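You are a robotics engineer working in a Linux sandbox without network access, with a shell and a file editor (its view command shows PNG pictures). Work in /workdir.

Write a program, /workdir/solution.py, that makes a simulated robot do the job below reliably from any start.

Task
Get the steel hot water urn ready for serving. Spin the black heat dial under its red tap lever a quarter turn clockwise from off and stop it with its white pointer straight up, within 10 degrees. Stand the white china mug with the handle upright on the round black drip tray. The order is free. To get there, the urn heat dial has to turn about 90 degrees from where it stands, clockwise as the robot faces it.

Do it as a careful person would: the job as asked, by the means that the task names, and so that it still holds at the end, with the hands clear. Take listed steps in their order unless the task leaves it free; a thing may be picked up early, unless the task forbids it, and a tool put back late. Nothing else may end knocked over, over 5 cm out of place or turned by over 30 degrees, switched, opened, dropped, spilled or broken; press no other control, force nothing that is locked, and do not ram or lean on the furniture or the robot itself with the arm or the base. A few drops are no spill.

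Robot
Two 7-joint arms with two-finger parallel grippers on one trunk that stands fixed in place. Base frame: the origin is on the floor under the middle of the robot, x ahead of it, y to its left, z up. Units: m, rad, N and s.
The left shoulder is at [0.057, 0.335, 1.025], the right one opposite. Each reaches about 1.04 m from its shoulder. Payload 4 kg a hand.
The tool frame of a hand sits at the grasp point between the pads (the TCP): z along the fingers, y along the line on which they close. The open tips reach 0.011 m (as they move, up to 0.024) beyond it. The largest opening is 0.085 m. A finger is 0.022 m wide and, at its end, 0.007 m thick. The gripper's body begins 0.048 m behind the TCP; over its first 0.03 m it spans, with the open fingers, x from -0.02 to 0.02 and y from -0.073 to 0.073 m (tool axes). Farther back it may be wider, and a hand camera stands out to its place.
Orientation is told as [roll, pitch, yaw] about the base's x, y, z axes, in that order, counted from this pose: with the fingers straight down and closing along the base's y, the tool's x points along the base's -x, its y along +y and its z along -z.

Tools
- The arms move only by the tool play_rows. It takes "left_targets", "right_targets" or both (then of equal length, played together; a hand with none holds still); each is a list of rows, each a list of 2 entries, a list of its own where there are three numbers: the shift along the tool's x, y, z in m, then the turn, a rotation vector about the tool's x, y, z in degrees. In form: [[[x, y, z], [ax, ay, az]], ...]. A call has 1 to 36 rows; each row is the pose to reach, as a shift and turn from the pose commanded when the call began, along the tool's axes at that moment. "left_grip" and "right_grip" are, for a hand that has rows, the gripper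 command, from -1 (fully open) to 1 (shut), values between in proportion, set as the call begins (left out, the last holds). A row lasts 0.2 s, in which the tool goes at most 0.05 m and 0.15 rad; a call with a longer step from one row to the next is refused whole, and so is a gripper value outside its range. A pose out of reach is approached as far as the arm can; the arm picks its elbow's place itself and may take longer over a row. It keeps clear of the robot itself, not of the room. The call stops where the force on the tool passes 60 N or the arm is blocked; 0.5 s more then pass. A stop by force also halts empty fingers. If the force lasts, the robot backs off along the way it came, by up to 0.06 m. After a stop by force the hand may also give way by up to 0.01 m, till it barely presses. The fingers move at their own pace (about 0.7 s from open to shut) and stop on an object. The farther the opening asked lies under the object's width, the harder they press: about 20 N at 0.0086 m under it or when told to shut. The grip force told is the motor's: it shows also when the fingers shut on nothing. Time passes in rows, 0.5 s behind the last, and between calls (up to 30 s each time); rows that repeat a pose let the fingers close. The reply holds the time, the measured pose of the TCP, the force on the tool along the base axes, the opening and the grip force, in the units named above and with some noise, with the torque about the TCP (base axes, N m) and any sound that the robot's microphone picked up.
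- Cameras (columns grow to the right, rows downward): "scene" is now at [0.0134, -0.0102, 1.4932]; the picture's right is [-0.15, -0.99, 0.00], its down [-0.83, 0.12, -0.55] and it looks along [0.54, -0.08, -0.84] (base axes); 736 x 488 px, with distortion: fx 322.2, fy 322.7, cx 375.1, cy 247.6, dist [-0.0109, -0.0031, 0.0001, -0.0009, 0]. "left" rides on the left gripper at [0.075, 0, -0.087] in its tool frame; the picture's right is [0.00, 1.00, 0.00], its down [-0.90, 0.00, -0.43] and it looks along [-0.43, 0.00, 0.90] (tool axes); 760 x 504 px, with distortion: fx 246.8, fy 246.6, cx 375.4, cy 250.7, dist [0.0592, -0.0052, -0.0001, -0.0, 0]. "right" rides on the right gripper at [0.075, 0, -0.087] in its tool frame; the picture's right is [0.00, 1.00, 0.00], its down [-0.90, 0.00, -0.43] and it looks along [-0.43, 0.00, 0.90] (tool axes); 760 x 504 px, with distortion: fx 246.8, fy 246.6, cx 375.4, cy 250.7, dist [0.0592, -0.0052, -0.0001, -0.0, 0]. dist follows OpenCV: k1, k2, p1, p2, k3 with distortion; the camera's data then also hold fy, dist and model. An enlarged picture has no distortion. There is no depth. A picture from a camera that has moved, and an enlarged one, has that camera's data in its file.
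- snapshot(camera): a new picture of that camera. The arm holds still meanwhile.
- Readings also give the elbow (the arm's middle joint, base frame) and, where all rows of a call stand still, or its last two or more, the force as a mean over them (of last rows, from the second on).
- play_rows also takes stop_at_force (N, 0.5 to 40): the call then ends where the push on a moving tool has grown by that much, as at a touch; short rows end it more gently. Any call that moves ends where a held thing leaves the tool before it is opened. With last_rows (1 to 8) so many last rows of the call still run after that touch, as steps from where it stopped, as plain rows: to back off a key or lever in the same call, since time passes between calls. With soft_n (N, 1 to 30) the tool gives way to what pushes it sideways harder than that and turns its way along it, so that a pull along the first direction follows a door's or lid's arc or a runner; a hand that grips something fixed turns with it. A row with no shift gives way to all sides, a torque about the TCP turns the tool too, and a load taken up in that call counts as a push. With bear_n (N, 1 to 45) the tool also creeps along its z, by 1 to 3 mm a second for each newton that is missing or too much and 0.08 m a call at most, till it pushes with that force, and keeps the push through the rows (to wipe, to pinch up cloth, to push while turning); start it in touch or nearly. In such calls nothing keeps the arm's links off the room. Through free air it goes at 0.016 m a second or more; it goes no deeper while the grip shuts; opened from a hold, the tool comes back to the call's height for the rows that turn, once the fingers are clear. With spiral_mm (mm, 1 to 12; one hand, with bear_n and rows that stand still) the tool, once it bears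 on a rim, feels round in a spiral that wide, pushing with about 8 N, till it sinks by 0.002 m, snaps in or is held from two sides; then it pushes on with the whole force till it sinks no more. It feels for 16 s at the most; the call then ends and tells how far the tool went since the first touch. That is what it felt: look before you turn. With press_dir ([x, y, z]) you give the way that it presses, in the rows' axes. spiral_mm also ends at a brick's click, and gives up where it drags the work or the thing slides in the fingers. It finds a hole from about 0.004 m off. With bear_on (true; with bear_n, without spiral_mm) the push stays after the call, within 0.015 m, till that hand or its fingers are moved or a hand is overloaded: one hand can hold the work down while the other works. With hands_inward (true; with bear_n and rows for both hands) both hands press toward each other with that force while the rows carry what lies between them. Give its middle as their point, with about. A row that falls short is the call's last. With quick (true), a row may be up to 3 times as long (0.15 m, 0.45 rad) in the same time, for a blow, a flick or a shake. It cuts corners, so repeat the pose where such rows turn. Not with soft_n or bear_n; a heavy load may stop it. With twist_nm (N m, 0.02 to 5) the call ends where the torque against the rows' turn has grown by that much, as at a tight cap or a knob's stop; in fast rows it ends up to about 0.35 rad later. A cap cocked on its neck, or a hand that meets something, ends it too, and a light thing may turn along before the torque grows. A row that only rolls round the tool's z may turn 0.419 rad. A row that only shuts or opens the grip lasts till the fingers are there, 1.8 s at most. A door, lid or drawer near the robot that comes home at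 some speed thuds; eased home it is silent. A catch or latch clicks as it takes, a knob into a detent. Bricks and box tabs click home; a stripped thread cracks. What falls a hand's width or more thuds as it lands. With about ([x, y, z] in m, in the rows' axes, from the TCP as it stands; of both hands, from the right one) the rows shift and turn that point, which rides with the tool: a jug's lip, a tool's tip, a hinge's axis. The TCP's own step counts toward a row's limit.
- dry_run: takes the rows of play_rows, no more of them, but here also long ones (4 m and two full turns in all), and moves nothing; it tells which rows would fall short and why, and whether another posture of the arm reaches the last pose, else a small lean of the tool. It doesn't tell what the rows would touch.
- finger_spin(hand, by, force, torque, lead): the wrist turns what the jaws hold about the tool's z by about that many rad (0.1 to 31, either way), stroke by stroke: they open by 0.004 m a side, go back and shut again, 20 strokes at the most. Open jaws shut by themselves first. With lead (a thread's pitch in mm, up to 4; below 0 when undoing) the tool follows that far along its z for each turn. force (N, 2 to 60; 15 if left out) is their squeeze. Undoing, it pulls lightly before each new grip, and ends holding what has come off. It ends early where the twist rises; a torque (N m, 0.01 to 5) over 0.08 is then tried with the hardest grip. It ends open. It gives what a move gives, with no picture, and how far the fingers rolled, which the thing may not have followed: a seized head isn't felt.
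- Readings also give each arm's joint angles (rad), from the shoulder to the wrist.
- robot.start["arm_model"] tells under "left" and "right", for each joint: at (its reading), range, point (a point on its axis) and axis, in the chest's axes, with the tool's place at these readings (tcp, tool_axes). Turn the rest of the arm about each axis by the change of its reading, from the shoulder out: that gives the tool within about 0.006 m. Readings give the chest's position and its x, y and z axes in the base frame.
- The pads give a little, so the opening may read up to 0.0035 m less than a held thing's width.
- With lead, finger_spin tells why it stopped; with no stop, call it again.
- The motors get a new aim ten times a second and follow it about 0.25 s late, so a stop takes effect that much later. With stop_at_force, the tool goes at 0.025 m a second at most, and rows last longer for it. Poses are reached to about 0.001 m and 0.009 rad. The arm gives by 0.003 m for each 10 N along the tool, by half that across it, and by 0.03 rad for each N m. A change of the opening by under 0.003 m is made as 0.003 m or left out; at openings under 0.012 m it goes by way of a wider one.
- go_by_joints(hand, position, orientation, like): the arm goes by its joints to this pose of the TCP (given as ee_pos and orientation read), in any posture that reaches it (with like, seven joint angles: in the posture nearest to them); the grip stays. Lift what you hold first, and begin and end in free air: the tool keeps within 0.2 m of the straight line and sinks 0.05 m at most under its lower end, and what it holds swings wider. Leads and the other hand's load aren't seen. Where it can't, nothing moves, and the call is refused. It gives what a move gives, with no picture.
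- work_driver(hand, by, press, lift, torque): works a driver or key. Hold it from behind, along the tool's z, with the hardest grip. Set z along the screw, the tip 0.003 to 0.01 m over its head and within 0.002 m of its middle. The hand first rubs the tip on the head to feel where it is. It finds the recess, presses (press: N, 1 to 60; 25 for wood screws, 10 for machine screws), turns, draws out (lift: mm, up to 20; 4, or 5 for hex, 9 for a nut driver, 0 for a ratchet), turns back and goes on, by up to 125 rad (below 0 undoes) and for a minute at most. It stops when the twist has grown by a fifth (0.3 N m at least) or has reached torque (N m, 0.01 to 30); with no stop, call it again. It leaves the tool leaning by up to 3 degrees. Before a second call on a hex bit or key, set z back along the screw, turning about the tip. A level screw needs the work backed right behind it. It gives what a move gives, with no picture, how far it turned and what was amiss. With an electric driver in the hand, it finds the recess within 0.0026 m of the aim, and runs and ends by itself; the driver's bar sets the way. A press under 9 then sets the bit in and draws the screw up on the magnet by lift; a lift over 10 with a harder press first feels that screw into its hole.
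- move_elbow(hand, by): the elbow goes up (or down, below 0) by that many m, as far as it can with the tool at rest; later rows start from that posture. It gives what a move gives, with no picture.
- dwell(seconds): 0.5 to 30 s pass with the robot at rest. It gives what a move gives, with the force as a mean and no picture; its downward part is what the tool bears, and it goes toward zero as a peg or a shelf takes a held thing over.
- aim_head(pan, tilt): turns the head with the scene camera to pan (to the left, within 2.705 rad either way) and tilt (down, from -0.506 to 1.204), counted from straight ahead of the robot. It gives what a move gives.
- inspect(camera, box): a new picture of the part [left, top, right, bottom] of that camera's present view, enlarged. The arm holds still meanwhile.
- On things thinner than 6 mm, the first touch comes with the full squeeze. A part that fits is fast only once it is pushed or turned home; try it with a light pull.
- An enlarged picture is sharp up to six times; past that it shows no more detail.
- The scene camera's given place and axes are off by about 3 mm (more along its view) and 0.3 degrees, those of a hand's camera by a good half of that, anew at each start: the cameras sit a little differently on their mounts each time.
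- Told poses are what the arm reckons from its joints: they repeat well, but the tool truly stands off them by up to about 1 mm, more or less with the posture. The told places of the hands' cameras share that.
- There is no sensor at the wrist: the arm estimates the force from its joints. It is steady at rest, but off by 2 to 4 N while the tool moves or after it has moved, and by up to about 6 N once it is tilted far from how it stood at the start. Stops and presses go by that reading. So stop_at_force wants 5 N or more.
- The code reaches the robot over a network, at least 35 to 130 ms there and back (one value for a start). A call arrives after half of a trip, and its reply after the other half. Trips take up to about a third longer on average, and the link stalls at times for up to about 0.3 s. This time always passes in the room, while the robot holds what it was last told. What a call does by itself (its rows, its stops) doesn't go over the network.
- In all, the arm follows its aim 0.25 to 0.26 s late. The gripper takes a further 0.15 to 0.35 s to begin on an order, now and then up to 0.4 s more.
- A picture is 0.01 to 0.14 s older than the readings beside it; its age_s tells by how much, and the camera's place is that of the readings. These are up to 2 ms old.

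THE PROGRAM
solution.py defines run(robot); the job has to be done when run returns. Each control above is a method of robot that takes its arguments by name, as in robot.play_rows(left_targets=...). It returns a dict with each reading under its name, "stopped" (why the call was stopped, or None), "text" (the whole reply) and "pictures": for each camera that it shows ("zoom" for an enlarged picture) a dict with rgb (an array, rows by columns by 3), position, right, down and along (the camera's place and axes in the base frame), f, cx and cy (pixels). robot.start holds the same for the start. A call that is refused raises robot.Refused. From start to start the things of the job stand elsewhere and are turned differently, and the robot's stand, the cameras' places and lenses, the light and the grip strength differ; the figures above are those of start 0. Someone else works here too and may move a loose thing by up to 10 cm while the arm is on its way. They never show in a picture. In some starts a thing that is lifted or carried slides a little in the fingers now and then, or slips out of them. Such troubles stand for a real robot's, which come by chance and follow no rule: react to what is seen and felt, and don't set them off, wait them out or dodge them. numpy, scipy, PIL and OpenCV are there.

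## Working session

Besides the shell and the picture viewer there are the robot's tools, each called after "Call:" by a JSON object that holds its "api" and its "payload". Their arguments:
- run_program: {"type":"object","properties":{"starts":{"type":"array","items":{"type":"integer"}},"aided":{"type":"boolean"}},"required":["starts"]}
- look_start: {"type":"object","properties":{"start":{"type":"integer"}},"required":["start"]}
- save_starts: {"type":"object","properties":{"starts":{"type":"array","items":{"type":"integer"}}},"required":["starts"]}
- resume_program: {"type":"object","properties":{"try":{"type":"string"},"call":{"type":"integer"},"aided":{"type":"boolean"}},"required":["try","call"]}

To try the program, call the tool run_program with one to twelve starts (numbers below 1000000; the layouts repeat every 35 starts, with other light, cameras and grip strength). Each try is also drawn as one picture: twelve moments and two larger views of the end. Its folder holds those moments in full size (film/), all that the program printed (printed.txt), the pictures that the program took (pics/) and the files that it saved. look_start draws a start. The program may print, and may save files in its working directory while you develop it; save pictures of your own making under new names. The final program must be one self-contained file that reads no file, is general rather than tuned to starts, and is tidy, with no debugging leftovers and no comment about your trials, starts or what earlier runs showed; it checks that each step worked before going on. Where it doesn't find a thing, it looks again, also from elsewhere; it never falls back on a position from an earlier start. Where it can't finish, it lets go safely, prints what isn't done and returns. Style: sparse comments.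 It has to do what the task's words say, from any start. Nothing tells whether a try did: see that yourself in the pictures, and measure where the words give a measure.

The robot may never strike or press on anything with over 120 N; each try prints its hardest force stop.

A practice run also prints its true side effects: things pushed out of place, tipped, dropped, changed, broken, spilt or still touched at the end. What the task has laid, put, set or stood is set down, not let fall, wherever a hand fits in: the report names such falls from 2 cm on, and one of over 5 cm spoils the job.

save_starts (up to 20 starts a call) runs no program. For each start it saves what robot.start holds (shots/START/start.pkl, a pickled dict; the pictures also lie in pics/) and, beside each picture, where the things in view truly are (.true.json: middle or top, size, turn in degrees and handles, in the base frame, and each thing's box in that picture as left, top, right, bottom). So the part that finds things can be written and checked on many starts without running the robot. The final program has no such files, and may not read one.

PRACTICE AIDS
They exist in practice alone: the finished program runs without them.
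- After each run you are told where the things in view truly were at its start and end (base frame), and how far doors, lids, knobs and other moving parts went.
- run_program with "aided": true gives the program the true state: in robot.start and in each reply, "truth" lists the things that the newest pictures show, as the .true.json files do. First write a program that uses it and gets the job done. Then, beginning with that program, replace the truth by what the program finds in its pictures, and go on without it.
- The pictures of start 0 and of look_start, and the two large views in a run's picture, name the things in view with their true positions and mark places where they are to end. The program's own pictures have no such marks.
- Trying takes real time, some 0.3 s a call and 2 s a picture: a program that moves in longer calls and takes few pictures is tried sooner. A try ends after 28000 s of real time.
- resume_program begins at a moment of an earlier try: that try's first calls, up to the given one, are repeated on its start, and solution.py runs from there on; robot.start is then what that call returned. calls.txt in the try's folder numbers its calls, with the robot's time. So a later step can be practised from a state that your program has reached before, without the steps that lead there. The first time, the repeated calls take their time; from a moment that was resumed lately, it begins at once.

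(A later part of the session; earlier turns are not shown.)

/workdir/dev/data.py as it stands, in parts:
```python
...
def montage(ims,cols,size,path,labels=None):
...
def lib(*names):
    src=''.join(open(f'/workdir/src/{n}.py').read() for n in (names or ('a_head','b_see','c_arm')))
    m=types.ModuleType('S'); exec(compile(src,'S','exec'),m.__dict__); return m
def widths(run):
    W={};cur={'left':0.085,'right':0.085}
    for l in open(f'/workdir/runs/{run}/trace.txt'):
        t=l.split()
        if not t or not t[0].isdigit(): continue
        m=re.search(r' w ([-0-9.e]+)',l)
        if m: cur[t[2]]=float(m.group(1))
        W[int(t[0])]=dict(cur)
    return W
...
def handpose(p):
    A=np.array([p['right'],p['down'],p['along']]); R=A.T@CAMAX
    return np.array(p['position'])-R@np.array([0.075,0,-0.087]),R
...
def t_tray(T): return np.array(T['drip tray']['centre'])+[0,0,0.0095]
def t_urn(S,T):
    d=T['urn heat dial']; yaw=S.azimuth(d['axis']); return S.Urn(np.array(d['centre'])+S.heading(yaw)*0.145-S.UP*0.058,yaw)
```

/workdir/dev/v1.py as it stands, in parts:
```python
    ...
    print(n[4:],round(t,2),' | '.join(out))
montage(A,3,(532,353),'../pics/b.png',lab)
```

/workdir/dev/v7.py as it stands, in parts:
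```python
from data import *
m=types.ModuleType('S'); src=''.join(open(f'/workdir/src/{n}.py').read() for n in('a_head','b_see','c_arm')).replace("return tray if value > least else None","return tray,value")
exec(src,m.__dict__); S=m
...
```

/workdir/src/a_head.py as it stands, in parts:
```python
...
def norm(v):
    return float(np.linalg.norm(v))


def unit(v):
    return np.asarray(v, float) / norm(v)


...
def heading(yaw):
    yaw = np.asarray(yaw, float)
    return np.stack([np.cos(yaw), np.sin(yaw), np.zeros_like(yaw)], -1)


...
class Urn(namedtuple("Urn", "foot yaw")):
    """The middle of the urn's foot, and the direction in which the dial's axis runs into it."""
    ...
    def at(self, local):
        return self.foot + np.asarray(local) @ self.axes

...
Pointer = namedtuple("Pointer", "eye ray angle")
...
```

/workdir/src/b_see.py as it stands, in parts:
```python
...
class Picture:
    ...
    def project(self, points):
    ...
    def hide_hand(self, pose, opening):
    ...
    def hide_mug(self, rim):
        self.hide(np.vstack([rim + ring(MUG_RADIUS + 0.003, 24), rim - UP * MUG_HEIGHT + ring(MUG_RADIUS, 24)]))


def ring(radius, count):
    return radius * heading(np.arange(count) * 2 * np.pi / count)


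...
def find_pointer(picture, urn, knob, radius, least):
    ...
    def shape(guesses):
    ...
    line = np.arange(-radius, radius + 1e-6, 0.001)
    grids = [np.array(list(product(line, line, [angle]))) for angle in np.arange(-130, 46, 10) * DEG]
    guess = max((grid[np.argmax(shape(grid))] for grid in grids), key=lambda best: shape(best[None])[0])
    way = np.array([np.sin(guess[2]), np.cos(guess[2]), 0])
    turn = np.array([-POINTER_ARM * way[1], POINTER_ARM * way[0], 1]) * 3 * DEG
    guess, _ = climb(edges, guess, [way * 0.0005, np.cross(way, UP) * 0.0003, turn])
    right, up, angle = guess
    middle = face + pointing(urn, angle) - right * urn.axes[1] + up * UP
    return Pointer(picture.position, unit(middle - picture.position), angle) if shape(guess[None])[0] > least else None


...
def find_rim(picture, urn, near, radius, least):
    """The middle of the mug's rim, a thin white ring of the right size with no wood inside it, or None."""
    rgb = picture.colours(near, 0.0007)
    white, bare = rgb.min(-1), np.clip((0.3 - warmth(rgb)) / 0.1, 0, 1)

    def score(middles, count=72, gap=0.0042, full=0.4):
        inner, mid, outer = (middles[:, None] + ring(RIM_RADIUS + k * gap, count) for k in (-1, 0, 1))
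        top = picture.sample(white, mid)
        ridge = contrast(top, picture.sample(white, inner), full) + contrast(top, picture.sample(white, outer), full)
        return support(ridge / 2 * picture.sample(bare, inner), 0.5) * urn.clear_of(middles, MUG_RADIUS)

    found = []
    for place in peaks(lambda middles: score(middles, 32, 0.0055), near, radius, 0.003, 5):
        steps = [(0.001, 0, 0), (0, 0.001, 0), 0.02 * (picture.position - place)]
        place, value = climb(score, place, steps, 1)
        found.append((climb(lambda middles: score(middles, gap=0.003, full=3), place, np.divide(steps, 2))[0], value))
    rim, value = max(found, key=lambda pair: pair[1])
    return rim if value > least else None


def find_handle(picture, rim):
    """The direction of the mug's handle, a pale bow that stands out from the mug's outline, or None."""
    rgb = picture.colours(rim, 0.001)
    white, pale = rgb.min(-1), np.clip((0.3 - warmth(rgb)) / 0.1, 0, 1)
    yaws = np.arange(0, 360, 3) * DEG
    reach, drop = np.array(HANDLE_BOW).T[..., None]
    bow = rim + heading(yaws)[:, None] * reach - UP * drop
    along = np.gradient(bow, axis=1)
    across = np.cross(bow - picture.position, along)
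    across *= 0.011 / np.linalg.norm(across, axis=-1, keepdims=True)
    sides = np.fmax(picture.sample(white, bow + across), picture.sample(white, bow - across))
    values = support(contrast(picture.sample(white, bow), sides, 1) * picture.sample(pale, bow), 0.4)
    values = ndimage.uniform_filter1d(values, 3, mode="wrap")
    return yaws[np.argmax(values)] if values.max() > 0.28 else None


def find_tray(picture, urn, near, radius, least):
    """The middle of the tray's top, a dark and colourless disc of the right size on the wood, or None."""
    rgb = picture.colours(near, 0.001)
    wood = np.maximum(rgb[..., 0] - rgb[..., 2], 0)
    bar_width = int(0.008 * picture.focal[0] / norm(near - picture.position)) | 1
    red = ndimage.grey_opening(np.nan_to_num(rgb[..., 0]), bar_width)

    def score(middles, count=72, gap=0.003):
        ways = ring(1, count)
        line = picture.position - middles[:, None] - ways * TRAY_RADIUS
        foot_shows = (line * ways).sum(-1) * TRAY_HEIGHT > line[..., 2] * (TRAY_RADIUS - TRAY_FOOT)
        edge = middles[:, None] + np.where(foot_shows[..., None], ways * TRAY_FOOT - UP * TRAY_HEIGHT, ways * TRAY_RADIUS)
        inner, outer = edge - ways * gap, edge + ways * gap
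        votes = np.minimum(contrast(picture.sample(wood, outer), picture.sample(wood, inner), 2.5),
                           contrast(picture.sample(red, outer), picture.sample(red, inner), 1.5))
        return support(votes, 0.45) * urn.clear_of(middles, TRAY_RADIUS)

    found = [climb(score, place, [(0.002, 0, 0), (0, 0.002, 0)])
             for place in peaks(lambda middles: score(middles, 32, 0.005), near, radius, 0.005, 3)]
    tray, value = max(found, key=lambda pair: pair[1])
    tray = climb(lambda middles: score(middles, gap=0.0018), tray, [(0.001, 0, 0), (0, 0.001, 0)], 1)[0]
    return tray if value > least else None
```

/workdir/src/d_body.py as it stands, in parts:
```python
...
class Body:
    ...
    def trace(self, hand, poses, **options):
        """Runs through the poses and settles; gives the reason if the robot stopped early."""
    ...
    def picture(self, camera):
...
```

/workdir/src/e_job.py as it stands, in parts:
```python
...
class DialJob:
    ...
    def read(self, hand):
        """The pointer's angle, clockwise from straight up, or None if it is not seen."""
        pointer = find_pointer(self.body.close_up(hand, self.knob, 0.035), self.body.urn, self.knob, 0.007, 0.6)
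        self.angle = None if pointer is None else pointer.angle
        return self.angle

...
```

Call:
{"api": "run_program", "payload": {"starts": [4,6,7,9,11,12,14,15,16,19,20,21]}}

```text
start 4: the program ran to its end; ended at 148 s after 83 calls; force stops 0; side effects: none; picture: runs/012_start4/film.png
truly, at the start (base frame, m): urn heat dial middle [0.735, -0.055, 0.768], turned to 0.0 degrees (shut 0.0, open 180.0); mug middle [0.603, 0.169, 0.757], turned 84.0 degrees; urn drip grid top [0.593, -0.027, 0.728], turned 160.0 degrees; urn tap lever middle [0.704, -0.066, 0.908], turned to 0.0 degrees (shut 0.0, open 60.0); drip tray middle [0.587, -0.021, 0.719], turned -135.0 degrees; urn lid middle [0.871, -0.005, 1.071], turned -70.0 degrees
truly, at the end (base frame, m): urn heat dial middle [0.735, -0.055, 0.768], turned to 89.3 degrees (shut 0.0, open 180.0); mug middle [0.588, -0.007, 0.775], turned 69.0 degrees
truly, parts that move: urn heat dial turns from 0 (shut) to 180 (open) degrees: 0 at the start, 0 to 89.3 on the way, 89.3 at the end; urn tap lever turns from 0 (shut) to 60 (open) degrees: 0 at the start, 0 to 0 on the way, 0 at the end
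Done: the heat dial's pointer stands straight up
Done: the mug stands on the drip tray

start 6: the program ran to its end; ended at 138 s after 74 calls; force stops 0; side effects: none; picture: runs/012_start6/film.png
truly, at the start (base frame, m): urn heat dial middle [0.771, -0.09, 0.768], turned to 0.0 degrees (shut 0.0, open 180.0); mug middle [0.655, 0.136, 0.757], turned 48.0 degrees; urn drip grid top [0.628, -0.062, 0.728], turned 160.0 degrees; urn tap lever middle [0.739, -0.102, 0.908], turned to 0.0 degrees (shut 0.0, open 60.0); drip tray middle [0.622, -0.056, 0.719], turned -135.0 degrees; urn cord middle [0.794, -0.316, 0.618]; urn plug middle [0.734, -0.451, 0.62], turned -135.0 degrees; urn lid middle [0.907, -0.041, 1.071], turned -70.0 degrees
truly, at the end (base frame, m): urn heat dial middle [0.771, -0.09, 0.768], turned to 90.0 degrees (shut 0.0, open 180.0); mug middle [0.635, -0.05, 0.775], turned 36.0 degrees; urn drip grid top [0.628, -0.062, 0.728], turned 160.0 degrees
truly, parts that move: urn heat dial turns from 0 (shut) to 180 (open) degrees: 0 at the start, 0 to 90 on the way, 90 at the end; urn tap lever turns from 0 (shut) to 60 (open) degrees: 0 at the start, 0 to 0 on the way, 0 at the end
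Done: the heat dial's pointer stands straight up
Done: the mug stands on the drip tray

start 7: the program ran to its end; ended at 143 s after 75 calls; force stops 0; side effects: none; picture: runs/012_start7/film.png
truly, at the start (base frame, m): urn heat dial middle [0.735, -0.055, 0.768], turned to 0.0 degrees (shut 0.0, open 180.0); mug middle [0.605, 0.173, 0.757], turned 12.0 degrees; urn drip grid top [0.593, -0.027, 0.728], turned 160.0 degrees; urn tap lever middle [0.704, -0.066, 0.908], turned to 0.0 degrees (shut 0.0, open 60.0); drip tray middle [0.587, -0.021, 0.719], turned -135.0 degrees; urn lid middle [0.871, -0.005, 1.071], turned -70.0 degrees
truly, at the end (base frame, m): urn heat dial middle [0.735, -0.055, 0.768], turned to 89.9 degrees (shut 0.0, open 180.0); mug middle [0.598, -0.026, 0.775], turned -5.0 degrees; urn drip grid top [0.593, -0.027, 0.728], turned 160.0 degrees
truly, parts that move: urn heat dial turns from 0 (shut) to 180 (open) degrees: 0 at the start, 0 to 90 on the way, 89.9 at the end; urn tap lever turns from 0 (shut) to 60 (open) degrees: 0 at the start, 0 to 0 on the way, 0 at the end
Done: the heat dial's pointer stands straight up
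Done: the mug stands on the drip tray

start 9: the program ran to its end; ended at 161 s after 84 calls; force stops 0; side effects: none; picture: runs/012_start9/film.png
truly, at the start (base frame, m): urn heat dial middle [0.735, -0.055, 0.768], turned to 0.0 degrees (shut 0.0, open 180.0); mug middle [0.571, 0.167, 0.757], turned -24.0 degrees; urn drip grid top [0.593, -0.027, 0.728], turned 160.0 degrees; urn tap lever middle [0.704, -0.066, 0.908], turned to 0.0 degrees (shut 0.0, open 60.0); drip tray middle [0.587, -0.021, 0.719], turned -135.0 degrees; urn lid middle [0.871, -0.005, 1.071], turned -70.0 degrees; hot water urn middle [0.844, -0.015, 0.877], turned -70.0 degrees
truly, at the end (base frame, m): urn heat dial middle [0.735, -0.055, 0.768], turned to 90.6 degrees (shut 0.0, open 180.0); mug middle [0.594, -0.033, 0.775], turned -38.0 degrees; urn drip grid top [0.593, -0.027, 0.728], turned 160.0 degrees
truly, parts that move: urn heat dial turns from 0 (shut) to 180 (open) degrees: 0 at the start, 0 to 90.6 on the way, 90.6 at the end; urn tap lever turns from 0 (shut) to 60 (open) degrees: 0 at the start, 0 to 0 on the way, 0 at the end
Done: the heat dial's pointer stands straight up
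Done: the mug stands on the drip tray

start 11: the program ran to its end; ended at 152 s after 81 calls; force stops 0; side effects: none; picture: runs/012_start11/film.png
truly, at the start (base frame, m): urn heat dial middle [0.735, -0.126, 0.768], turned to 0.0 degrees (shut 0.0, open 180.0); mug middle [0.552, 0.1, 0.757], turned -131.0 degrees; urn drip grid top [0.593, -0.097, 0.728], turned 160.0 degrees; urn tap lever middle [0.704, -0.137, 0.908], turned to 0.0 degrees (shut 0.0, open 60.0); drip tray middle [0.587, -0.092, 0.719], turned -135.0 degrees; urn plug middle [0.699, -0.486, 0.62], turned -135.0 degrees; urn cord middle [0.758, -0.351, 0.618]
truly, at the end (base frame, m): urn heat dial middle [0.735, -0.126, 0.768], turned to 89.5 degrees (shut 0.0, open 180.0); mug middle [0.569, -0.107, 0.775], turned -138.0 degrees
truly, parts that move: urn heat dial turns from 0 (shut) to 180 (open) degrees: 0 at the start, 0 to 89.5 on the way, 89.5 at the end; urn tap lever turns from 0 (shut) to 60 (open) degrees: 0 at the start, 0 to 0 on the way, 0 at the end
Done: the heat dial's pointer stands straight up
Done: the mug stands on the drip tray

start 12: the program ran to its end; ended at 478 s after 307 calls; force stops 0; side effects: none; picture: runs/012_start12/film.png
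truly, at the start (base frame, m): urn heat dial middle [0.735, -0.055, 0.768], turned to 0.0 degrees (shut 0.0, open 180.0); mug middle [0.705, 0.302, 0.757], turned 133.0 degrees; urn drip grid top [0.593, -0.027, 0.728], turned 160.0 degrees; urn tap lever middle [0.704, -0.067, 0.908], turned to 0.0 degrees (shut 0.0, open 60.0); drip tray middle [0.587, -0.021, 0.719], turned -135.0 degrees; urn lid middle [0.871, -0.006, 1.071], turned -70.0 degrees; hot water urn middle [0.844, -0.015, 0.877], turned -70.0 degrees
truly, at the end (base frame, m): urn heat dial middle [0.735, -0.055, 0.768], turned to 89.7 degrees (shut 0.0, open 180.0); mug middle [0.705, 0.302, 0.757], turned 133.0 degrees; urn drip grid top [0.593, -0.027, 0.728], turned 160.0 degrees
truly, parts that move: urn heat dial turns from 0 (shut) to 180 (open) degrees: 0 at the start, 0 to 89.7 on the way, 89.7 at the end; urn tap lever turns from 0 (shut) to 60 (open) degrees: 0 at the start, 0 to 0 on the way, 0 at the end
Trouble: the fingers do not get hold of the mug
Trouble: the fingers do not get hold of the mug
Trouble: the fingers do not get hold of the mug
Trouble: the fingers do not get hold of the mug
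Trouble: the fingers do not get hold of the mug
Done: the heat dial's pointer stands straight up
NOT done: the mug stands on the drip tray

start 14: the program ran to its end; ended at 148 s after 77 calls; force stops 0; side effects: none; picture: runs/012_start14/film.png
truly, at the start (base frame, m): urn heat dial middle [0.735, -0.055, 0.768], turned to 0.0 degrees (shut 0.0, open 180.0); mug middle [0.677, 0.231, 0.757], turned -135.0 degrees; urn drip grid top [0.593, -0.027, 0.728], turned 160.0 degrees; urn tap lever middle [0.704, -0.066, 0.908], turned to 0.0 degrees (shut 0.0, open 60.0); drip tray middle [0.587, -0.021, 0.719], turned -135.0 degrees; urn lid middle [0.871, -0.005, 1.071], turned -70.0 degrees; hot water urn middle [0.844, -0.015, 0.877], turned -70.0 degrees
truly, at the end (base frame, m): urn heat dial middle [0.735, -0.055, 0.768], turned to 88.7 degrees (shut 0.0, open 180.0); mug middle [0.564, -0.028, 0.775], turned -161.0 degrees
truly, parts that move: urn heat dial turns from 0 (shut) to 180 (open) degrees: 0 at the start, 0 to 88.7 on the way, 88.7 at the end; urn tap lever turns from 0 (shut) to 60 (open) degrees: 0 at the start, 0 to 0 on the way, 0 at the end
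Done: the heat dial's pointer stands straight up
Done: the mug stands on the drip tray

start 15: the program ran to its end; ended at 162 s after 87 calls; force stops 0; side effects: none; picture: runs/012_start15/film.png
truly, at the start (base frame, m): urn heat dial middle [0.735, -0.055, 0.768], turned to 0.0 degrees (shut 0.0, open 180.0); mug middle [0.605, 0.212, 0.757], turned 98.0 degrees; urn drip grid top [0.593, -0.027, 0.728], turned 160.0 degrees; urn tap lever middle [0.704, -0.066, 0.908], turned to 0.0 degrees (shut 0.0, open 60.0); thermometer needle middle [0.736, -0.046, 0.986], turned to -80.0 degrees (shut -120.0, open 120.0); drip tray middle [0.587, -0.021, 0.719], turned -135.0 degrees; urn lid middle [0.871, -0.005, 1.071], turned -70.0 degrees
truly, at the end (base frame, m): urn heat dial middle [0.735, -0.055, 0.768], turned to 88.7 degrees (shut 0.0, open 180.0); mug middle [0.586, -0.006, 0.775], turned 75.0 degrees
truly, parts that move: urn heat dial turns from 0 (shut) to 180 (open) degrees: 0 at the start, 0 to 88.7 on the way, 88.7 at the end; urn tap lever turns from 0 (shut) to 60 (open) degrees: 0 at the start, 0 to 0 on the way, 0 at the end; thermometer needle turns from -120 (shut) to 120 (open) degrees: -80 at the start, -80 to -64.2 on the way, -64.2 at the end
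Done: the heat dial's pointer stands straight up
Done: the mug stands on the drip tray

start 16: the program ran to its end; ended at 150 s after 78 calls; force stops 0; side effects: none; picture: runs/012_start16/film.png
truly, at the start (base frame, m): urn heat dial middle [0.771, -0.161, 0.768], turned to 0.0 degrees (shut 0.0, open 180.0); mug middle [0.636, 0.141, 0.757], turned -169.0 degrees; urn drip grid top [0.628, -0.133, 0.728], turned 160.0 degrees; urn tap lever middle [0.739, -0.172, 0.908], turned to 0.0 degrees (shut 0.0, open 60.0); drip tray middle [0.622, -0.127, 0.719], turned -135.0 degrees; urn lid middle [0.907, -0.112, 1.071], turned -70.0 degrees
truly, at the end (base frame, m): urn heat dial middle [0.771, -0.161, 0.768], turned to 89.7 degrees (shut 0.0, open 180.0); mug middle [0.617, -0.131, 0.775], turned 172.0 degrees
truly, parts that move: urn heat dial turns from 0 (shut) to 180 (open) degrees: 0 at the start, 0 to 89.7 on the way, 89.7 at the end; urn tap lever turns from 0 (shut) to 60 (open) degrees: 0 at the start, 0 to 0 on the way, 0 at the end
Done: the heat dial's pointer stands straight up
Done: the mug stands on the drip tray

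start 19: the program ran to its end; ended at 141 s after 74 calls; force stops 0; side effects: none; picture: runs/012_start19/film.png
truly, at the start (base frame, m): urn heat dial middle [0.771, -0.02, 0.768], turned to 0.0 degrees (shut 0.0, open 180.0); mug middle [0.628, 0.184, 0.757], turned -129.0 degrees; urn drip grid top [0.628, 0.009, 0.728], turned 160.0 degrees; urn tap lever middle [0.739, -0.031, 0.908], turned to 0.0 degrees (shut 0.0, open 60.0); drip tray middle [0.622, 0.014, 0.719], turned -135.0 degrees; urn lid middle [0.907, 0.03, 1.071], turned -70.0 degrees
truly, at the end (base frame, m): urn heat dial middle [0.771, -0.02, 0.768], turned to 89.9 degrees (shut 0.0, open 180.0); mug middle [0.616, 0.007, 0.775], turned -140.0 degrees; urn drip grid top [0.628, 0.009, 0.728], turned 160.0 degrees
truly, parts that move: urn heat dial turns from 0 (shut) to 180 (open) degrees: 0 at the start, 0 to 89.9 on the way, 89.9 at the end; urn tap lever turns from 0 (shut) to 60 (open) degrees: 0 at the start, 0 to 0 on the way, 0 at the end
Done: the heat dial's pointer stands straight up
Done: the mug stands on the drip tray

start 20: the program ran to its end; ended at 140 s after 75 calls; force stops 0; side effects: none; picture: runs/012_start20/film.png
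truly, at the start (base frame, m): urn heat dial middle [0.771, -0.09, 0.768], turned to 0.0 degrees (shut 0.0, open 180.0); mug middle [0.634, 0.218, 0.757], turned -150.0 degrees; urn drip grid top [0.628, -0.062, 0.728], turned 160.0 degrees; urn tap lever middle [0.739, -0.102, 0.908], turned to 0.0 degrees (shut 0.0, open 60.0); drip tray middle [0.622, -0.056, 0.719], turned -135.0 degrees; urn lid middle [0.907, -0.041, 1.071], turned -70.0 degrees
truly, at the end (base frame, m): urn heat dial middle [0.771, -0.09, 0.768], turned to 88.8 degrees (shut 0.0, open 180.0); mug middle [0.599, -0.06, 0.775], turned -175.0 degrees
truly, parts that move: urn heat dial turns from 0 (shut) to 180 (open) degrees: 0 at the start, 0 to 88.8 on the way, 88.8 at the end; urn tap lever turns from 0 (shut) to 60 (open) degrees: 0 at the start, 0 to 0 on the way, 0 at the end
Done: the heat dial's pointer stands straight up
Done: the mug stands on the drip tray

start 21: the program ran to its end; ended at 148 s after 75 calls; force stops 0; side effects: none; picture: runs/012_start21/film.png
truly, at the start (base frame, m): urn heat dial middle [0.735, -0.055, 0.768], turned to 0.0 degrees (shut 0.0, open 180.0); mug middle [0.573, 0.207, 0.757], turned 66.0 degrees; urn drip grid top [0.593, -0.027, 0.728], turned 160.0 degrees; urn tap lever middle [0.704, -0.066, 0.908], turned to 0.0 degrees (shut 0.0, open 60.0); drip tray middle [0.587, -0.021, 0.719], turned -135.0 degrees; urn lid middle [0.871, -0.005, 1.071], turned -70.0 degrees
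truly, at the end (base frame, m): urn heat dial middle [0.735, -0.055, 0.768], turned to 90.7 degrees (shut 0.0, open 180.0); mug middle [0.593, -0.011, 0.775], turned 46.0 degrees; urn drip grid top [0.593, -0.027, 0.728], turned 160.0 degrees
truly, parts that move: urn heat dial turns from 0 (shut) to 180 (open) degrees: 0 at the start, 0 to 90.7 on the way, 90.7 at the end; urn tap lever turns from 0 (shut) to 60 (open) degrees: 0 at the start, 0 to 0 on the way, 0 at the end
Done: the heat dial's pointer stands straight up
Done: the mug stands on the drip tray
```

```bash
cd /workdir && cut -c1-200 runs/012_start12/trace.txt | sed -n '/^4[4-9] /,$p' | head -56; ls runs/012_start12/pics | grep 'left.png' | head -8 | tr '\n' ' '
```

```text
44 aim_head {'pan': -0.11269971726467067, 'tilt': 0.7157880275781852}
45 snapshot {'camera': 'scene'}
    urn [0.8675, -0.0069, 0.7118] 19.6 rim None None tray None
46 aim_head {'pan': 0.143543826968204, 'tilt': 0.86787500378788}
47 snapshot {'camera': 'scene'}
48 inspect {'camera': 'scene', 'box': [262, 117, 504, 359]}
    urn [0.8675, -0.0069, 0.7118] 19.6 rim [0.7095, 0.2859, 0.8068] 132 tray [0.58, -0.0217, 0.7303]
49 inspect {'camera': 'scene', 'box': [266, 169, 359, 262]}
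    urn [0.8675, -0.0069, 0.7118] 19.6 rim [0.709, 0.2852, 0.8068] 132 tray [0.58, -0.0217, 0.7303]
50 go_by_joints left 104.3 0 [0.3361, 0.3073, 1.0344] F [-0.7, 0.5, 2.5] w 0.0851 0.0 []
51 go_by_joints left 106.9 0 [0.6834, 0.2874, 0.9162] F [0.2, 0.5, 1.2] w 0.0851 0.1 []
52 snapshot {'camera': 'left'}
    urn [0.8675, -0.0069, 0.7118] 19.6 rim [0.7192, 0.2915, 0.8068] 132 tray [0.5922, -0.0137, 0.7303]
53 play_rows left 108.9 5 [0.714, 0.253, 0.8537] F [0.7, 2.0, 1.7] w 0.042 0.0 []
54 snapshot {'camera': 'left'}
    urn [0.8675, -0.0069, 0.7118] 19.6 rim [0.7197, 0.2905, 0.8068] 132 tray [0.5922, -0.0137, 0.7303]
55 play_rows left 112.3 13 [0.7151, 0.2523, 0.8007] F [-0.7, 0.9, 2.0] w 0.042 0.2 []
56 snapshot {'camera': 'left'}
57 play_rows left 114.7 8 [0.7152, 0.2524, 0.8858] F [0.5, 0.7, 1.8] w 0.042 0.1 []
58 play_rows left 116.0 4 [0.6932, 0.2922, 0.9171] F [1.0, 2.6, 2.0] w 0.0851 0.0 []
59 snapshot {'camera': 'left'}
    urn [0.8675, -0.0069, 0.7118] 19.6 rim [0.7195, 0.2916, 0.8068] 135 tray [0.5922, -0.0137, 0.7303]
60 play_rows left 118.0 5 [0.7151, 0.2537, 0.8526] F [0.0, 0.9, 2.8] w 0.042 0.0 []
61 snapshot {'camera': 'left'}
    urn [0.8675, -0.0069, 0.7118] 19.6 rim [0.7195, 0.2904, 0.8068] 135 tray [0.5922, -0.0137, 0.7303]
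62 play_rows left 121.4 13 [0.7142, 0.2523, 0.8008] F [-0.1, 0.8, 1.2] w 0.042 0.0 []
63 snapshot {'camera': 'left'}
64 play_rows left 123.8 8 [0.714, 0.2521, 0.8854] F [-0.2, 1.4, 1.6] w 0.042 0.0 []
65 play_rows left 125.7 4 [0.6939, 0.2921, 0.9172] F [0.2, 1.4, 2.7] w 0.0851 0.0 []
66 snapshot {'camera': 'left'}
    urn [0.8675, -0.0069, 0.7118] 19.6 rim [0.7196, 0.2916, 0.8068] 135 tray [0.5922, -0.0137, 0.7303]
67 play_rows left 127.7 5 [0.7143, 0.2537, 0.8531] F [-0.4, 0.8, 2.5] w 0.0423 0.0 []
68 snapshot {'camera': 'left'}
    urn [0.8675, -0.0069, 0.7118] 19.6 rim [0.7199, 0.2906, 0.8068] 135 tray [0.5922, -0.0137, 0.7303]
69 play_rows left 131.1 13 [0.715, 0.2521, 0.8006] F [0.5, 1.2, 2.0] w 0.0423 0.0 []
70 snapshot {'camera': 'left'}
71 play_rows left 133.5 8 [0.7153, 0.2522, 0.8859] F [0.0, 3.0, 1.5] w 0.0423 0.1 []
72 play_rows left 134.9 4 [0.693, 0.2922, 0.9162] F [0.4, 0.5, 1.7] w 0.0851 0.0 []
73 snapshot {'camera': 'left'}
    urn [0.8675, -0.0069, 0.7118] 19.6 rim [0.7191, 0.2915, 0.8068] 135 tray [0.5922, -0.0137, 0.7303]
74 play_rows left 136.8 5 [0.7143, 0.2534, 0.8529] F [0.5, 2.4, 1.6] w 0.0417 0.1 []
75 snapshot {'camera': 'left'}
    urn [0.8675, -0.0069, 0.7118] 19.6 rim [0.7195, 0.2903, 0.8068] 135 tray [0.5922, -0.0137, 0.7303]
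76 play_rows left 140.2 13 [0.715, 0.2523, 0.8013] F [-0.4, 1.1, 1.1] w 0.0417 0.1 []
77 snapshot {'camera': 'left'}
78 play_rows left 142.6 8 [0.7151, 0.2522, 0.8856] F [0.4, 0.1, 1.7] w 0.0417 0.0 []
79 play_rows left 144.0 4 [0.6933, 0.2921, 0.9167] F [0.2, 0.7, 2.3] w 0.0848 0.1 []
80 snapshot {'camera': 'left'}
    urn [0.8675, -0.0069, 0.7118] 19.6 rim [0.7195, 0.2915, 0.8068] 135 tray [0.5922, -0.0137, 0.7303]
81 play_rows left 146.0 5 [0.7151, 0.2534, 0.8529] F [0.9, 2.0, 2.6] w 0.0423 0.1 []
82 snapshot {'camera': 'left'}
    urn [0.8675, -0.0069, 0.7118] 19.6 rim [0.7199, 0.2905, 0.8068] 135 tray [0.5922, -0.0137, 0.7303]
83 play_rows left 149.4 13 [0.7141, 0.2527, 0.8012] F [-0.1, 2.0, 0.5] w 0.0423 0.1 []
84 snapshot {'camera': 'left'}
85 play_rows left 151.8 8 [0.7147, 0.2519, 0.8856] F [0.2, 1.1, 1.0] w 0.0423 0.1 []
86 play_rows left 153.2 4 [0.6936, 0.2925, 0.9157] F [0.0, 0.2, 0.8] w 0.0848 0.1 []
000_left.png 067_left.png 069_left.png 072_left.png 075_left.png 077_left.png 080_left.png 083_left.png 
```

```bash
cd /workdir/dev && cat > v9.py <<'EOF'
from data import *
m=types.ModuleType('S'); src=''.join(open(f'/workdir/src/{n}.py').read() for n in('a_head','b_see','c_arm')).replace("return rim if value > least else None","return rim,value")
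exec(src,m.__dict__); S=m
def load(f):
    d=json.load(open(f+'.json')); d['rgb']=cv2.imread(f+'.png')[...,::-1].copy(); return d
U=S.Urn(np.array([0.8675,-0.0069,0.7118]),0.34); A=[]
for k,w in (('069',0.042),('072',0.042)):
    d=load(f'../runs/012_start12/pics/{k}_left'); p=S.Picture(d); p.hide_hand(handpose(d),w)
    r,v=S.find_rim(p,U,np.array([0.7197,0.2905,0.8068]),0.025,0); print(r,v)
    im=d['rgb'].copy(); im[...,1][p.hidden>0]+=50
    for u in p.project(r+S.ring(0.0384,36)): cv2.circle(im,tuple(np.round(u).astype(int)),1,(255,0,0),-1)
    A.append(im[150:,120:560])
montage(A,2,(760,612),'../pics/b.png')
EOF
python3 v9.py
```

```text
[0.7184 0.2917 0.8025] 0.9215313090795169
[0.7184 0.2926 0.8011] 0.5154913096538833
```

View /workdir/pics/b.png

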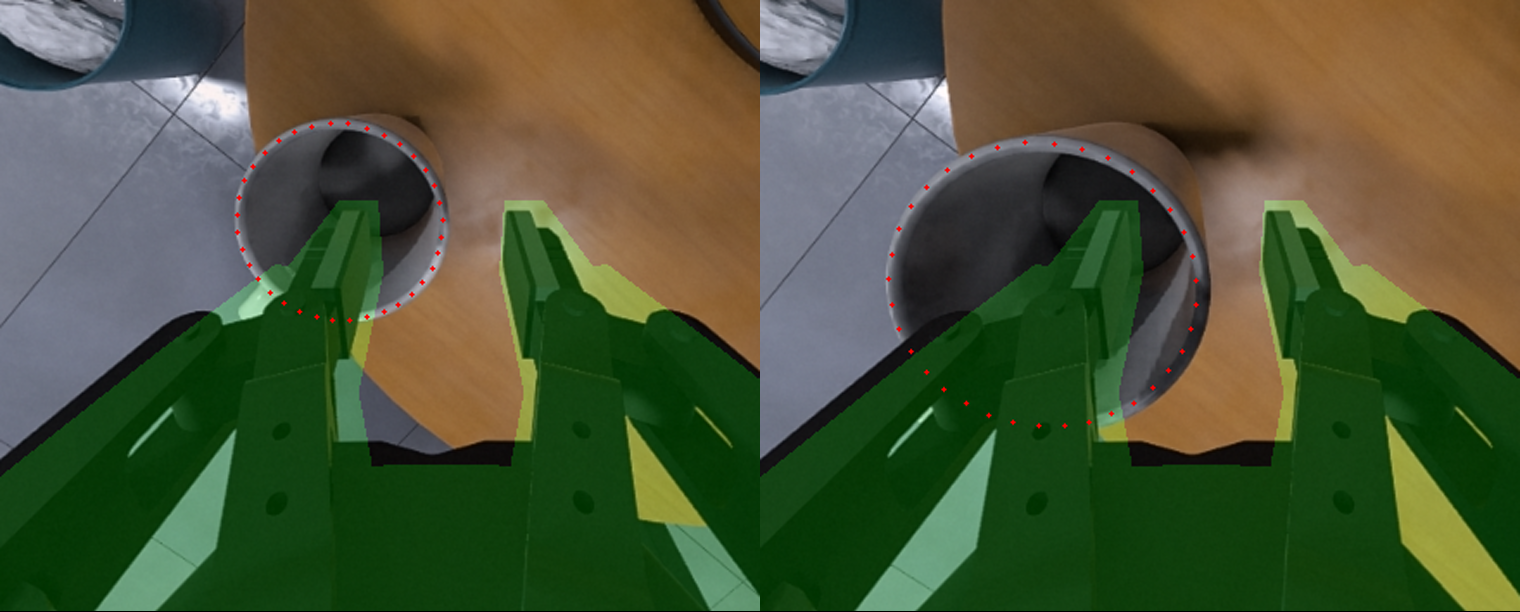

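```bash
cd /workdir/dev && cat >> data.py <<'EOF'
def load(f):
    d=json.load(open(f+'.json')); d['rgb']=cv2.imread(f+'.png')[...,::-1].copy(); return d
def scored():
    m=types.ModuleType('S'); src=''.join(open(f'/workdir/src/{n}.py').read() for n in('a_head','b_see','c_arm'))
    for a,b in (("return rim if value > least else None","return rim,value"),("return tray if value > least else None","return tray,value"),
                ("return Pointer(picture.position, unit(middle - picture.position), angle) if shape(guess[None])[0] > least else None","return angle,shape(guess[None])[0]"),
                ("return yaws[np.argmax(values)] if values.max() > 0.28 else None","return yaws[np.argmax(values)],values.max()")):
        assert a in src,a; src=src.replace(a,b)
    exec(src,m.__dict__); return m
def shots(run):
    """(call, tool, camera, file, width, state before, state after) for each picture of an unaided run"""
    F=sorted(f[:-4] for f in glob.glob(run+'/pics/*.png') if '/000_' not in f); w={'left':.085,'right':.085}; out=[]; st=None; pend=[]
    aim=False
    for l in open(run+'/trace.txt'):
        t=l.split()
        if t[0]=='urn':
            m=re.match(r'\s*urn (\[.*?\]|None) (\S+) rim (\[.*?\]|None) (\S+) tray (\[.*?\]|None)',l); st=[eval(x) for x in m.groups()]
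            if out and out[-1]['last']: out[-1]['after']=st
        elif t[0].isdigit():
            if out: out[-1]['last']=False
            if t[1] in('snapshot','inspect'):
                cam=re.search(r"'camera': '(\w+)'",l).group(1)
                out.append(dict(n=int(t[0]),tool=t[1],cam=cam,w=w.get(cam),before=st,after=st,last=True))
            elif t[1]!='aim_head': w[t[2]]=float(re.search(r' w ([-0-9.e]+)',l).group(1))
    for o,f in zip(out,F): o['f']=f
    return out[:len(F)]
EOF
cat > v10.py <<'EOF'
from data import *
S=scored(); rng=np.random.default_rng(0); FALSE=[]
for run in sorted(glob.glob(f'../runs/{sys.argv[1]}*')):
    out=[]
    for o in [o for o in shots(run) if o['tool']=='snapshot' and o['cam']!='scene'][:9]:
        d=load(o['f']); p=S.Picture(d); p.hide_hand(handpose(d),o['w']); U=S.Urn(np.array(o['after'][0]),o['after'][1]*S.DEG); near=np.array(o['after'][2])
        r,v=S.find_rim(p,U,near,0.025,0); out.append('%d:%.2f'%(o['w']*1000,v))
        if o['w']<0.06 and v>0.45:
            for k in range(4):
                q=r+S.heading(rng.uniform(0,6.28))*rng.uniform(0.02,0.1); r2,v2=S.find_rim(p,U,q,0.012,0)
                if S.norm((r2-r)[:2])>0.006: FALSE.append((round(v2,2),round(S.norm((r2-q)[:2]),3),round(S.norm((r2-r)[:2]),3),round((r2-r)[2],3)))
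    print(run[-7:],' '.join(out))
print(len(FALSE),[tuple(map(float,f)) for f in sorted(FALSE)[::-1][:12]])
EOF
time python3 v10.py 012
```

```text
start11 85:0.95 42:0.15 85:0.95 85:0.96 42:0.86 42:0.64 7:0.87 7:0.87
start12 85:0.94 42:0.92 42:0.52 85:0.86 42:0.92 42:0.52 85:0.86 42:0.91 42:0.50
start14 85:0.97 41:0.91 41:0.68 7:0.92 7:0.90 7:0.95
start15 85:0.96 42:0.89 42:0.65 7:0.84 7:0.92 7:0.87
start16 85:0.95 41:0.89 41:0.79 6:0.89 6:1.00 6:0.97 5:0.97
start19 85:0.97 42:0.88 42:0.82 6:0.92 6:0.90 6:0.92
start20 85:0.93 42:0.88 42:0.81 6:0.99 6:0.96 6:0.96
start21 85:0.93 42:0.84 42:0.63 7:0.86 7:0.92 7:0.89
_start4 85:0.97 41:0.09 85:0.96 85:0.89 41:0.84 41:0.64 7:0.85 7:0.86 6:0.80
_start6 85:0.96 41:0.88 41:0.73 7:0.89 6:0.97 6:0.93
_start7 85:0.97 42:0.87 42:0.64 7:0.85 7:0.89 7:0.86
_start9 85:0.87 42:0.78 42:0.81 7:0.76 7:0.75 7:0.73
242 [(0.3, 0.009, 0.095, -0.014), (0.27, 0.022, 0.09, -0.006), (0.25, 0.011, 0.018, -0.009), (0.25, 0.009, 0.072, 0.012), (0.25, 0.007, 0.019, 0.003), (0.22, 0.019, 0.078, -0.004), (0.21, 0.012, 0.075, -0.0), (0.21, 0.012, 0.07, 0.006), (0.21, 0.012, 0.016, 0.016), (0.21, 0.008, 0.068, 0.013), (0.21, 0.002, 0.094, -0.005), (0.2, 0.016, 0.017, -0.001)]
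real	0m21.742s
user	0m21.175s
sys	0m0.479s
```

```bash
cd /workdir/dev && cat > v11.py <<'EOF'
from data import *
S=scored(); mm=lambda v:str(np.round(v*1000).astype(int)).replace('  ',' ')
def truth(s):
    T={}
    for c in ('scene','left','right'):
        for t in json.load(open(f'../shots/{s%35}/pics/000_{c}.true.json'))['things']: T[t['name']]=t
    return T
if __name__=='__main__':
  for run in sorted(glob.glob(f'../runs/{sys.argv[1]}*')):
    s=int(run.split('start')[-1]); T=truth(s); U=t_urn(S,T); tt=t_tray(T); O=shots(run); out=[]
    H=[o for o in O if o['tool']=='snapshot' and o['cam']!='scene'][:9]; st=H[0]['before']; u=S.Urn(np.array(st[0]),st[1]*S.DEG)
    for o in H:
        d=load(o['f']); p=S.Picture(d); p.hide_hand(handpose(d),o['w']); p.hide_mug(np.array(o['after'][2]))
        if o['w']>0.08 or o['w']<0.02:
            y,v=S.find_tray(p,u,np.array(st[4]),0.05,0); out.append('%s%.2f'%(mm((y-tt)[:2]),v))
    print(s,'knob',mm(u.at(S.KNOB)-U.at(S.KNOB)),'head',mm(np.array(st[4])-tt)[:-1],'used',mm((np.array(H[-1]['after'][4])-tt)[:2]),'hand',' '.join(out))
EOF
python3 v11.py 012; sed -n '/^5[6-9] /,$p' ../runs/012_start16/trace.txt | cut -c1-170
```

```text
11 knob [-2 -1 0] head [-5 -3 0 used [-5 -3] hand [ 3 -1]0.87 [ 3 -2]0.84 [2 0]0.95 [ 1 -3]0.82 [2 0]0.89
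12 knob [-4 -1 2] head [-7 -1 2 used [5 7] hand [6 8]0.80 [6 8]0.79 [6 8]0.79
14 knob [-1 0 -3] head [-5 -2 -3 used [-5 -2] hand [ 0 -5]0.79 [ 2 -2]0.46 [-1 -6]0.77 [ 4 -1]0.95
15 knob [-3 1 -2] head [-8 1 -2 used [-8 1] hand [ 1 -2]0.85 [0 0]0.80 [1 0]0.95 [ 2 -1]0.96
16 knob [-1 -1 -1] head [-5 -1 -1 used [-5 -1] hand [-1 6]0.83 [-3 9]0.43 [0 6]0.82 [0 3]0.79 [0 3]0.80
19 knob [-3 0 0] head [-6 -4 0 used [1 7] hand [0 4]0.85 [1 7]0.78 [1 5]0.88 [0 2]0.89
20 knob [-2 -3 0] head [-6 -4 0 used [-6 -4] hand [ 1 -1]0.82 [5 5]0.23 [ 1 -1]0.83 [ 1 -1]0.89
21 knob [-1 1 0] head [-5 0 0 used [-5 0] hand [2 5]0.87 [1 5]0.84 [1 4]0.95 [2 1]0.77
4 knob [ 1 -1 -2] head [-5 0 -2 used [-5 0] hand [ 0 -4]0.83 [ 0 -4]0.79 [-1 -5]0.64 [-4 -4]0.53 [-2 -5]0.46 [ 1 -2]0.84
6 knob [ 0 -1 -3] head [-2 -3 -3 used [-2 -3] hand [-1 -1]0.83 [-1 -2]0.79 [-1 -1]0.92 [-1 -1]0.75
7 knob [-3 1 -3] head [-7 0 -3 used [-7 0] hand [1 5]0.87 [1 4]0.86 [1 4]0.98 [1 2]0.72
9 knob [-3 1 0] head [-8 0 0 used [-8 0] hand [-2 1]0.70 [-1 2]0.83 [0 1]0.91 [0 2]0.95
56 snapshot {'camera': 'left'}
    urn [0.9063, -0.1131, 0.7094] 19.7 rim [0.652, 0.1483, 0.8044] 189 tray [0.6173, -0.1284, 0.7279]
57 play_rows left 113.7 6 [0.6619, 0.1853, 0.7992] F [-2.4, -0.8, 1.4] w 0.0068 25.6 []
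58 snapshot {'camera': 'left'}
    urn [0.9063, -0.1131, 0.7094] 19.7 rim [0.6505, 0.1521, 0.8002] 189 tray [0.6173, -0.1284, 0.7279]
59 inspect {'camera': 'scene', 'box': [347, 195, 495, 344]}
60 play_rows left 117.5 14 [0.6508, 0.0513, 0.8185] F [-1.0, 1.1, -2.7] w 0.0065 25.6 []
    urn [0.9063, -0.1131, 0.7094] 19.7 rim [0.6336, 0.0208, 0.8195] 189 tray [0.6173, -0.1284, 0.7279]
61 snapshot {'camera': 'left'}
    urn [0.9063, -0.1131, 0.7094] 19.7 rim [0.6299, 0.0187, 0.8129] 189 tray [0.6173, -0.1284, 0.7279]
62 play_rows left 121.5 16 [0.6445, -0.1004, 0.8439] F [-1.0, -0.7, -1.8] w 0.0065 25.2 []
    urn [0.9063, -0.1131, 0.7094] 19.7 rim [0.6174, -0.128, 0.8381] 189 tray [0.6173, -0.1284, 0.7279]
63 snapshot {'camera': 'left'}
    urn [0.9063, -0.1131, 0.7094] 19.7 rim [0.6165, -0.1283, 0.8369] 189 tray [0.6173, -0.1284, 0.7279]
64 play_rows left 125.6 16 [0.646, -0.1012, 0.8215] F [1.1, -0.3, 2.1] w 0.0065 25.9 []
65 play_rows left 127.2 5 [0.6445, -0.1001, 0.8443] F [-2.5, -1.5, -4.2] w 0.0059 25.6 []
    urn [0.9063, -0.1131, 0.7094] 19.7 rim [0.6165, -0.128, 0.8373] 189 tray [0.6173, -0.1284, 0.7279]
66 snapshot {'camera': 'left'}
    urn [0.9063, -0.1131, 0.7094] 19.7 rim [0.6169, -0.1278, 0.838] 189 tray [0.6173, -0.1284, 0.7279]
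67 play_rows left 131.2 17 [0.646, -0.1007, 0.8217] F [-0.8, -1.2, -1.7] w 0.0059 26.3 ["stopped in row 16 (left hand): the force on the tool changed by as much as was as
68 play_rows left 133.6 6 [0.646, -0.1007, 0.8217] F [-1.0, -0.8, -0.4] w 0.0419 0.0 []
69 play_rows left 135.6 7 [0.6462, -0.1006, 0.8828] F [-2.2, -1.1, -0.2] w 0.0419 0.0 []
70 go_by_joints left 139.1 0 [0.2827, 0.1657, 1.0343] F [-2.8, -0.5, -0.5] w 0.0419 0.1 []
71 go_by_joints left 144.9 0 [0.108, 0.603, 1.0339] F [-1.8, -0.6, -0.1] w 0.0419 0.1 []
72 snapshot {'camera': 'scene'}
73 aim_head {'pan': -0.23711543582047678, 'tilt': 0.6804563238299222}
74 snapshot {'camera': 'scene'}
    urn [0.9063, -0.1131, 0.7094] 19.7 rim None None tray None
75 aim_head {'pan': -0.003197240322374607, 'tilt': 0.8472450677749687}
76 snapshot {'camera': 'scene'}
77 inspect {'camera': 'scene', 'box': [265, 125, 497, 358]}
    urn [0.9063, -0.1131, 0.7094] 19.7 rim [0.63, -0.135, 0.8229] 12 tray [0.6178, -0.1286, 0.7279]
78 inspect {'camera': 'scene', 'box': [375, 204, 475, 304]}
```

```bash
cd /workdir/dev && cat > v12.py <<'EOF'
from data import *
for run in sorted(glob.glob(f'../runs/{sys.argv[1]}*')):
    rows=[]
    for l in open(run+'/trace.txt'):
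        m=re.match(r'(\d+) play_rows (\w+) \S+ (\d+) (\[.*?\]) F (\[.*?\]) w (\S+) (\S+) (.*)',l)
        if m and float(m.group(6))<0.015: rows.append((eval(m.group(4))[2],eval(m.group(5))[2],float(m.group(6)),float(m.group(7)),'S' if 'stopped' in m.group(8) else ''))
    if rows: print(run.split('_')[-1],'grip %.0fN'%rows[0][3],' '.join('%+.1f/F%.1f/w%.1f%s'%((z-rows[0][0]-0.0185)*1000,f,w*1000,s) for z,f,w,g,s in rows))
EOF
python3 v12.py 012; python3 - <<'EOF'
import sys; sys.path.insert(0,'.')
from data import *
O=[o for o in shots('../runs/012_start16') if o['tool']=='snapshot' and o['cam']!='scene']
montage([load(o['f'])['rgb'][120:470,230:650] for o in O[3:7]],4,(420,350),'../pics/b.png',[o['n'] for o in O[3:7]])
EOF
```

```text
start11 grip 37N -18.5/F2.4/w7.3 +8.6/F-2.2/w7.3 +0.2/F0.8/w7.3S +0.0/F-0.4/w7.3S +0.3/F0.2/w7.3S
start14 grip 24N -18.5/F0.3/w7.2 -10.7/F-3.0/w7.2 +11.5/F-3.4/w7.2 +0.5/F-1.9/w7.2S -0.1/F-1.0/w7.2S
start15 grip 22N -18.5/F4.2/w7.2 -2.4/F-1.5/w7.2 +17.3/F-0.2/w7.2 +2.1/F0.6/w6.8S
start16 grip 26N -18.5/F1.4/w6.8 +0.8/F-2.7/w6.5 +26.2/F-1.8/w6.5 +3.8/F2.1/w6.5 +26.6/F-4.2/w5.9 +4.0/F-1.7/w5.9S
start19 grip 36N -18.5/F0.3/w6.8 +0.5/F-1.4/w6.8 +19.1/F-3.1/w6.8 +1.8/F-1.1/w6.8S
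start20 grip 22N -18.5/F1.0/w6.8 -2.3/F-2.0/w6.8 +17.5/F-3.9/w6.8 -0.5/F-1.2/w6.8S
start21 grip 33N -18.5/F1.3/w7.2 -0.3/F-1.9/w7.2 +16.7/F-3.3/w7.2 -0.6/F-1.7/w7.2S
start4 grip 23N -18.5/F2.3/w7.3 -6.6/F-1.4/w7.3 +12.3/F0.1/w6.8 -0.6/F0.1/w7.3S
start6 grip 20N -18.5/F2.9/w7.6 -3.1/F3.1/w6.9 +27.2/F-2.5/w6.9 +15.6/F0.0/w6.3S
start7 grip 28N -18.5/F1.7/w7.1 -2.3/F-2.9/w7.1 +17.3/F-1.2/w7.1 -0.5/F-0.7/w7.1S
start9 grip 28N -18.5/F0.6/w7.2 -4.0/F-3.0/w7.2 +15.1/F-2.9/w7.2 +0.2/F-0.5/w7.2S
```

View /workdir/pics/b.png

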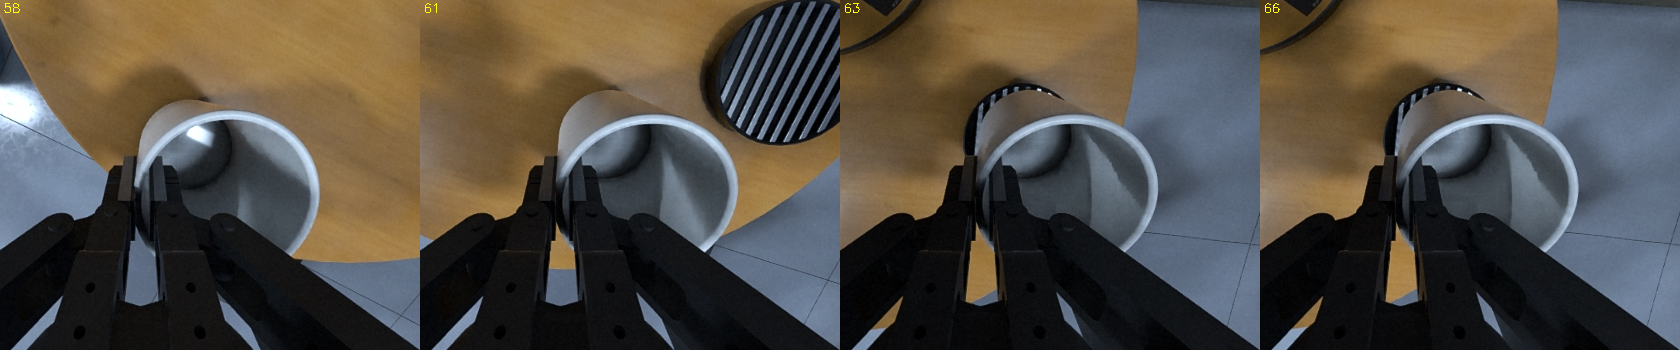

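```bash
cd /workdir/dev && sed -n '/^5[6-9] /,/^68 /p' ../runs/012_start6/trace.txt | cut -c1-150; python3 - <<'EOF'
import sys; sys.path.insert(0,'.')
from data import *
O=[o for o in shots('../runs/012_start6') if o['tool']=='snapshot' and o['cam']!='scene']
montage([load(o['f'])['rgb'][120:470,130:550] for o in O[2:6]],4,(420,350),'../pics/b.png',[o['n'] for o in O[2:6]])
EOF
```

```text
56 snapshot {'camera': 'left'}
    urn [0.9075, -0.0412, 0.7072] 19.9 rim [0.6421, 0.1244, 0.8022] 51 tray [0.6198, -0.059, 0.7257]
57 play_rows left 111.3 6 [0.6255, 0.0892, 0.7964] F [0.8, 0.4, 2.9] w 0.0076 19.7 []
58 snapshot {'camera': 'left'}
    urn [0.9075, -0.0412, 0.7072] 19.9 rim [0.6386, 0.1224, 0.8043] 51 tray [0.6198, -0.059, 0.7257]
59 play_rows left 113.7 8 [0.6191, 0.0488, 0.8118] F [-0.9, 0.3, 3.1] w 0.0069 20.0 []
    urn [0.9075, -0.0412, 0.7072] 19.9 rim [0.6342, 0.0811, 0.8196] 51 tray [0.6198, -0.059, 0.7257]
60 snapshot {'camera': 'left'}
    urn [0.9075, -0.0412, 0.7072] 19.9 rim [0.6361, 0.0803, 0.8045] 51 tray [0.6198, -0.059, 0.7257]
61 play_rows left 117.7 16 [0.5968, -0.0853, 0.8421] F [-1.0, -0.6, -2.5] w 0.0069 20.1 []
    urn [0.9075, -0.0412, 0.7072] 19.9 rim [0.6199, -0.0581, 0.8348] 51 tray [0.6198, -0.059, 0.7257]
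62 snapshot {'camera': 'left'}
    urn [0.9075, -0.0412, 0.7072] 19.9 rim [0.6199, -0.0572, 0.8321] 51 tray [0.6198, -0.059, 0.7257]
63 play_rows left 120.5 15 [0.5968, -0.0866, 0.8305] F [-1.4, -0.8, 0.0] w 0.0063 20.0 ["stopped in row 10 (left hand): the force on the tool changed 
64 play_rows left 122.8 6 [0.5968, -0.0865, 0.8305] F [-1.2, -0.2, 1.6] w 0.0422 0.0 []
65 play_rows left 124.6 6 [0.5968, -0.0863, 0.8806] F [-0.2, 0.3, 0.6] w 0.0422 0.0 []
66 go_by_joints left 127.6 0 [0.2754, 0.1572, 1.0342] F [-0.2, -0.3, 0.9] w 0.0422 0.1 []
67 go_by_joints left 133.4 0 [0.108, 0.603, 1.0339] F [-1.2, -0.4, -0.6] w 0.0422 0.1 []
68 snapshot {'camera': 'scene'}
```

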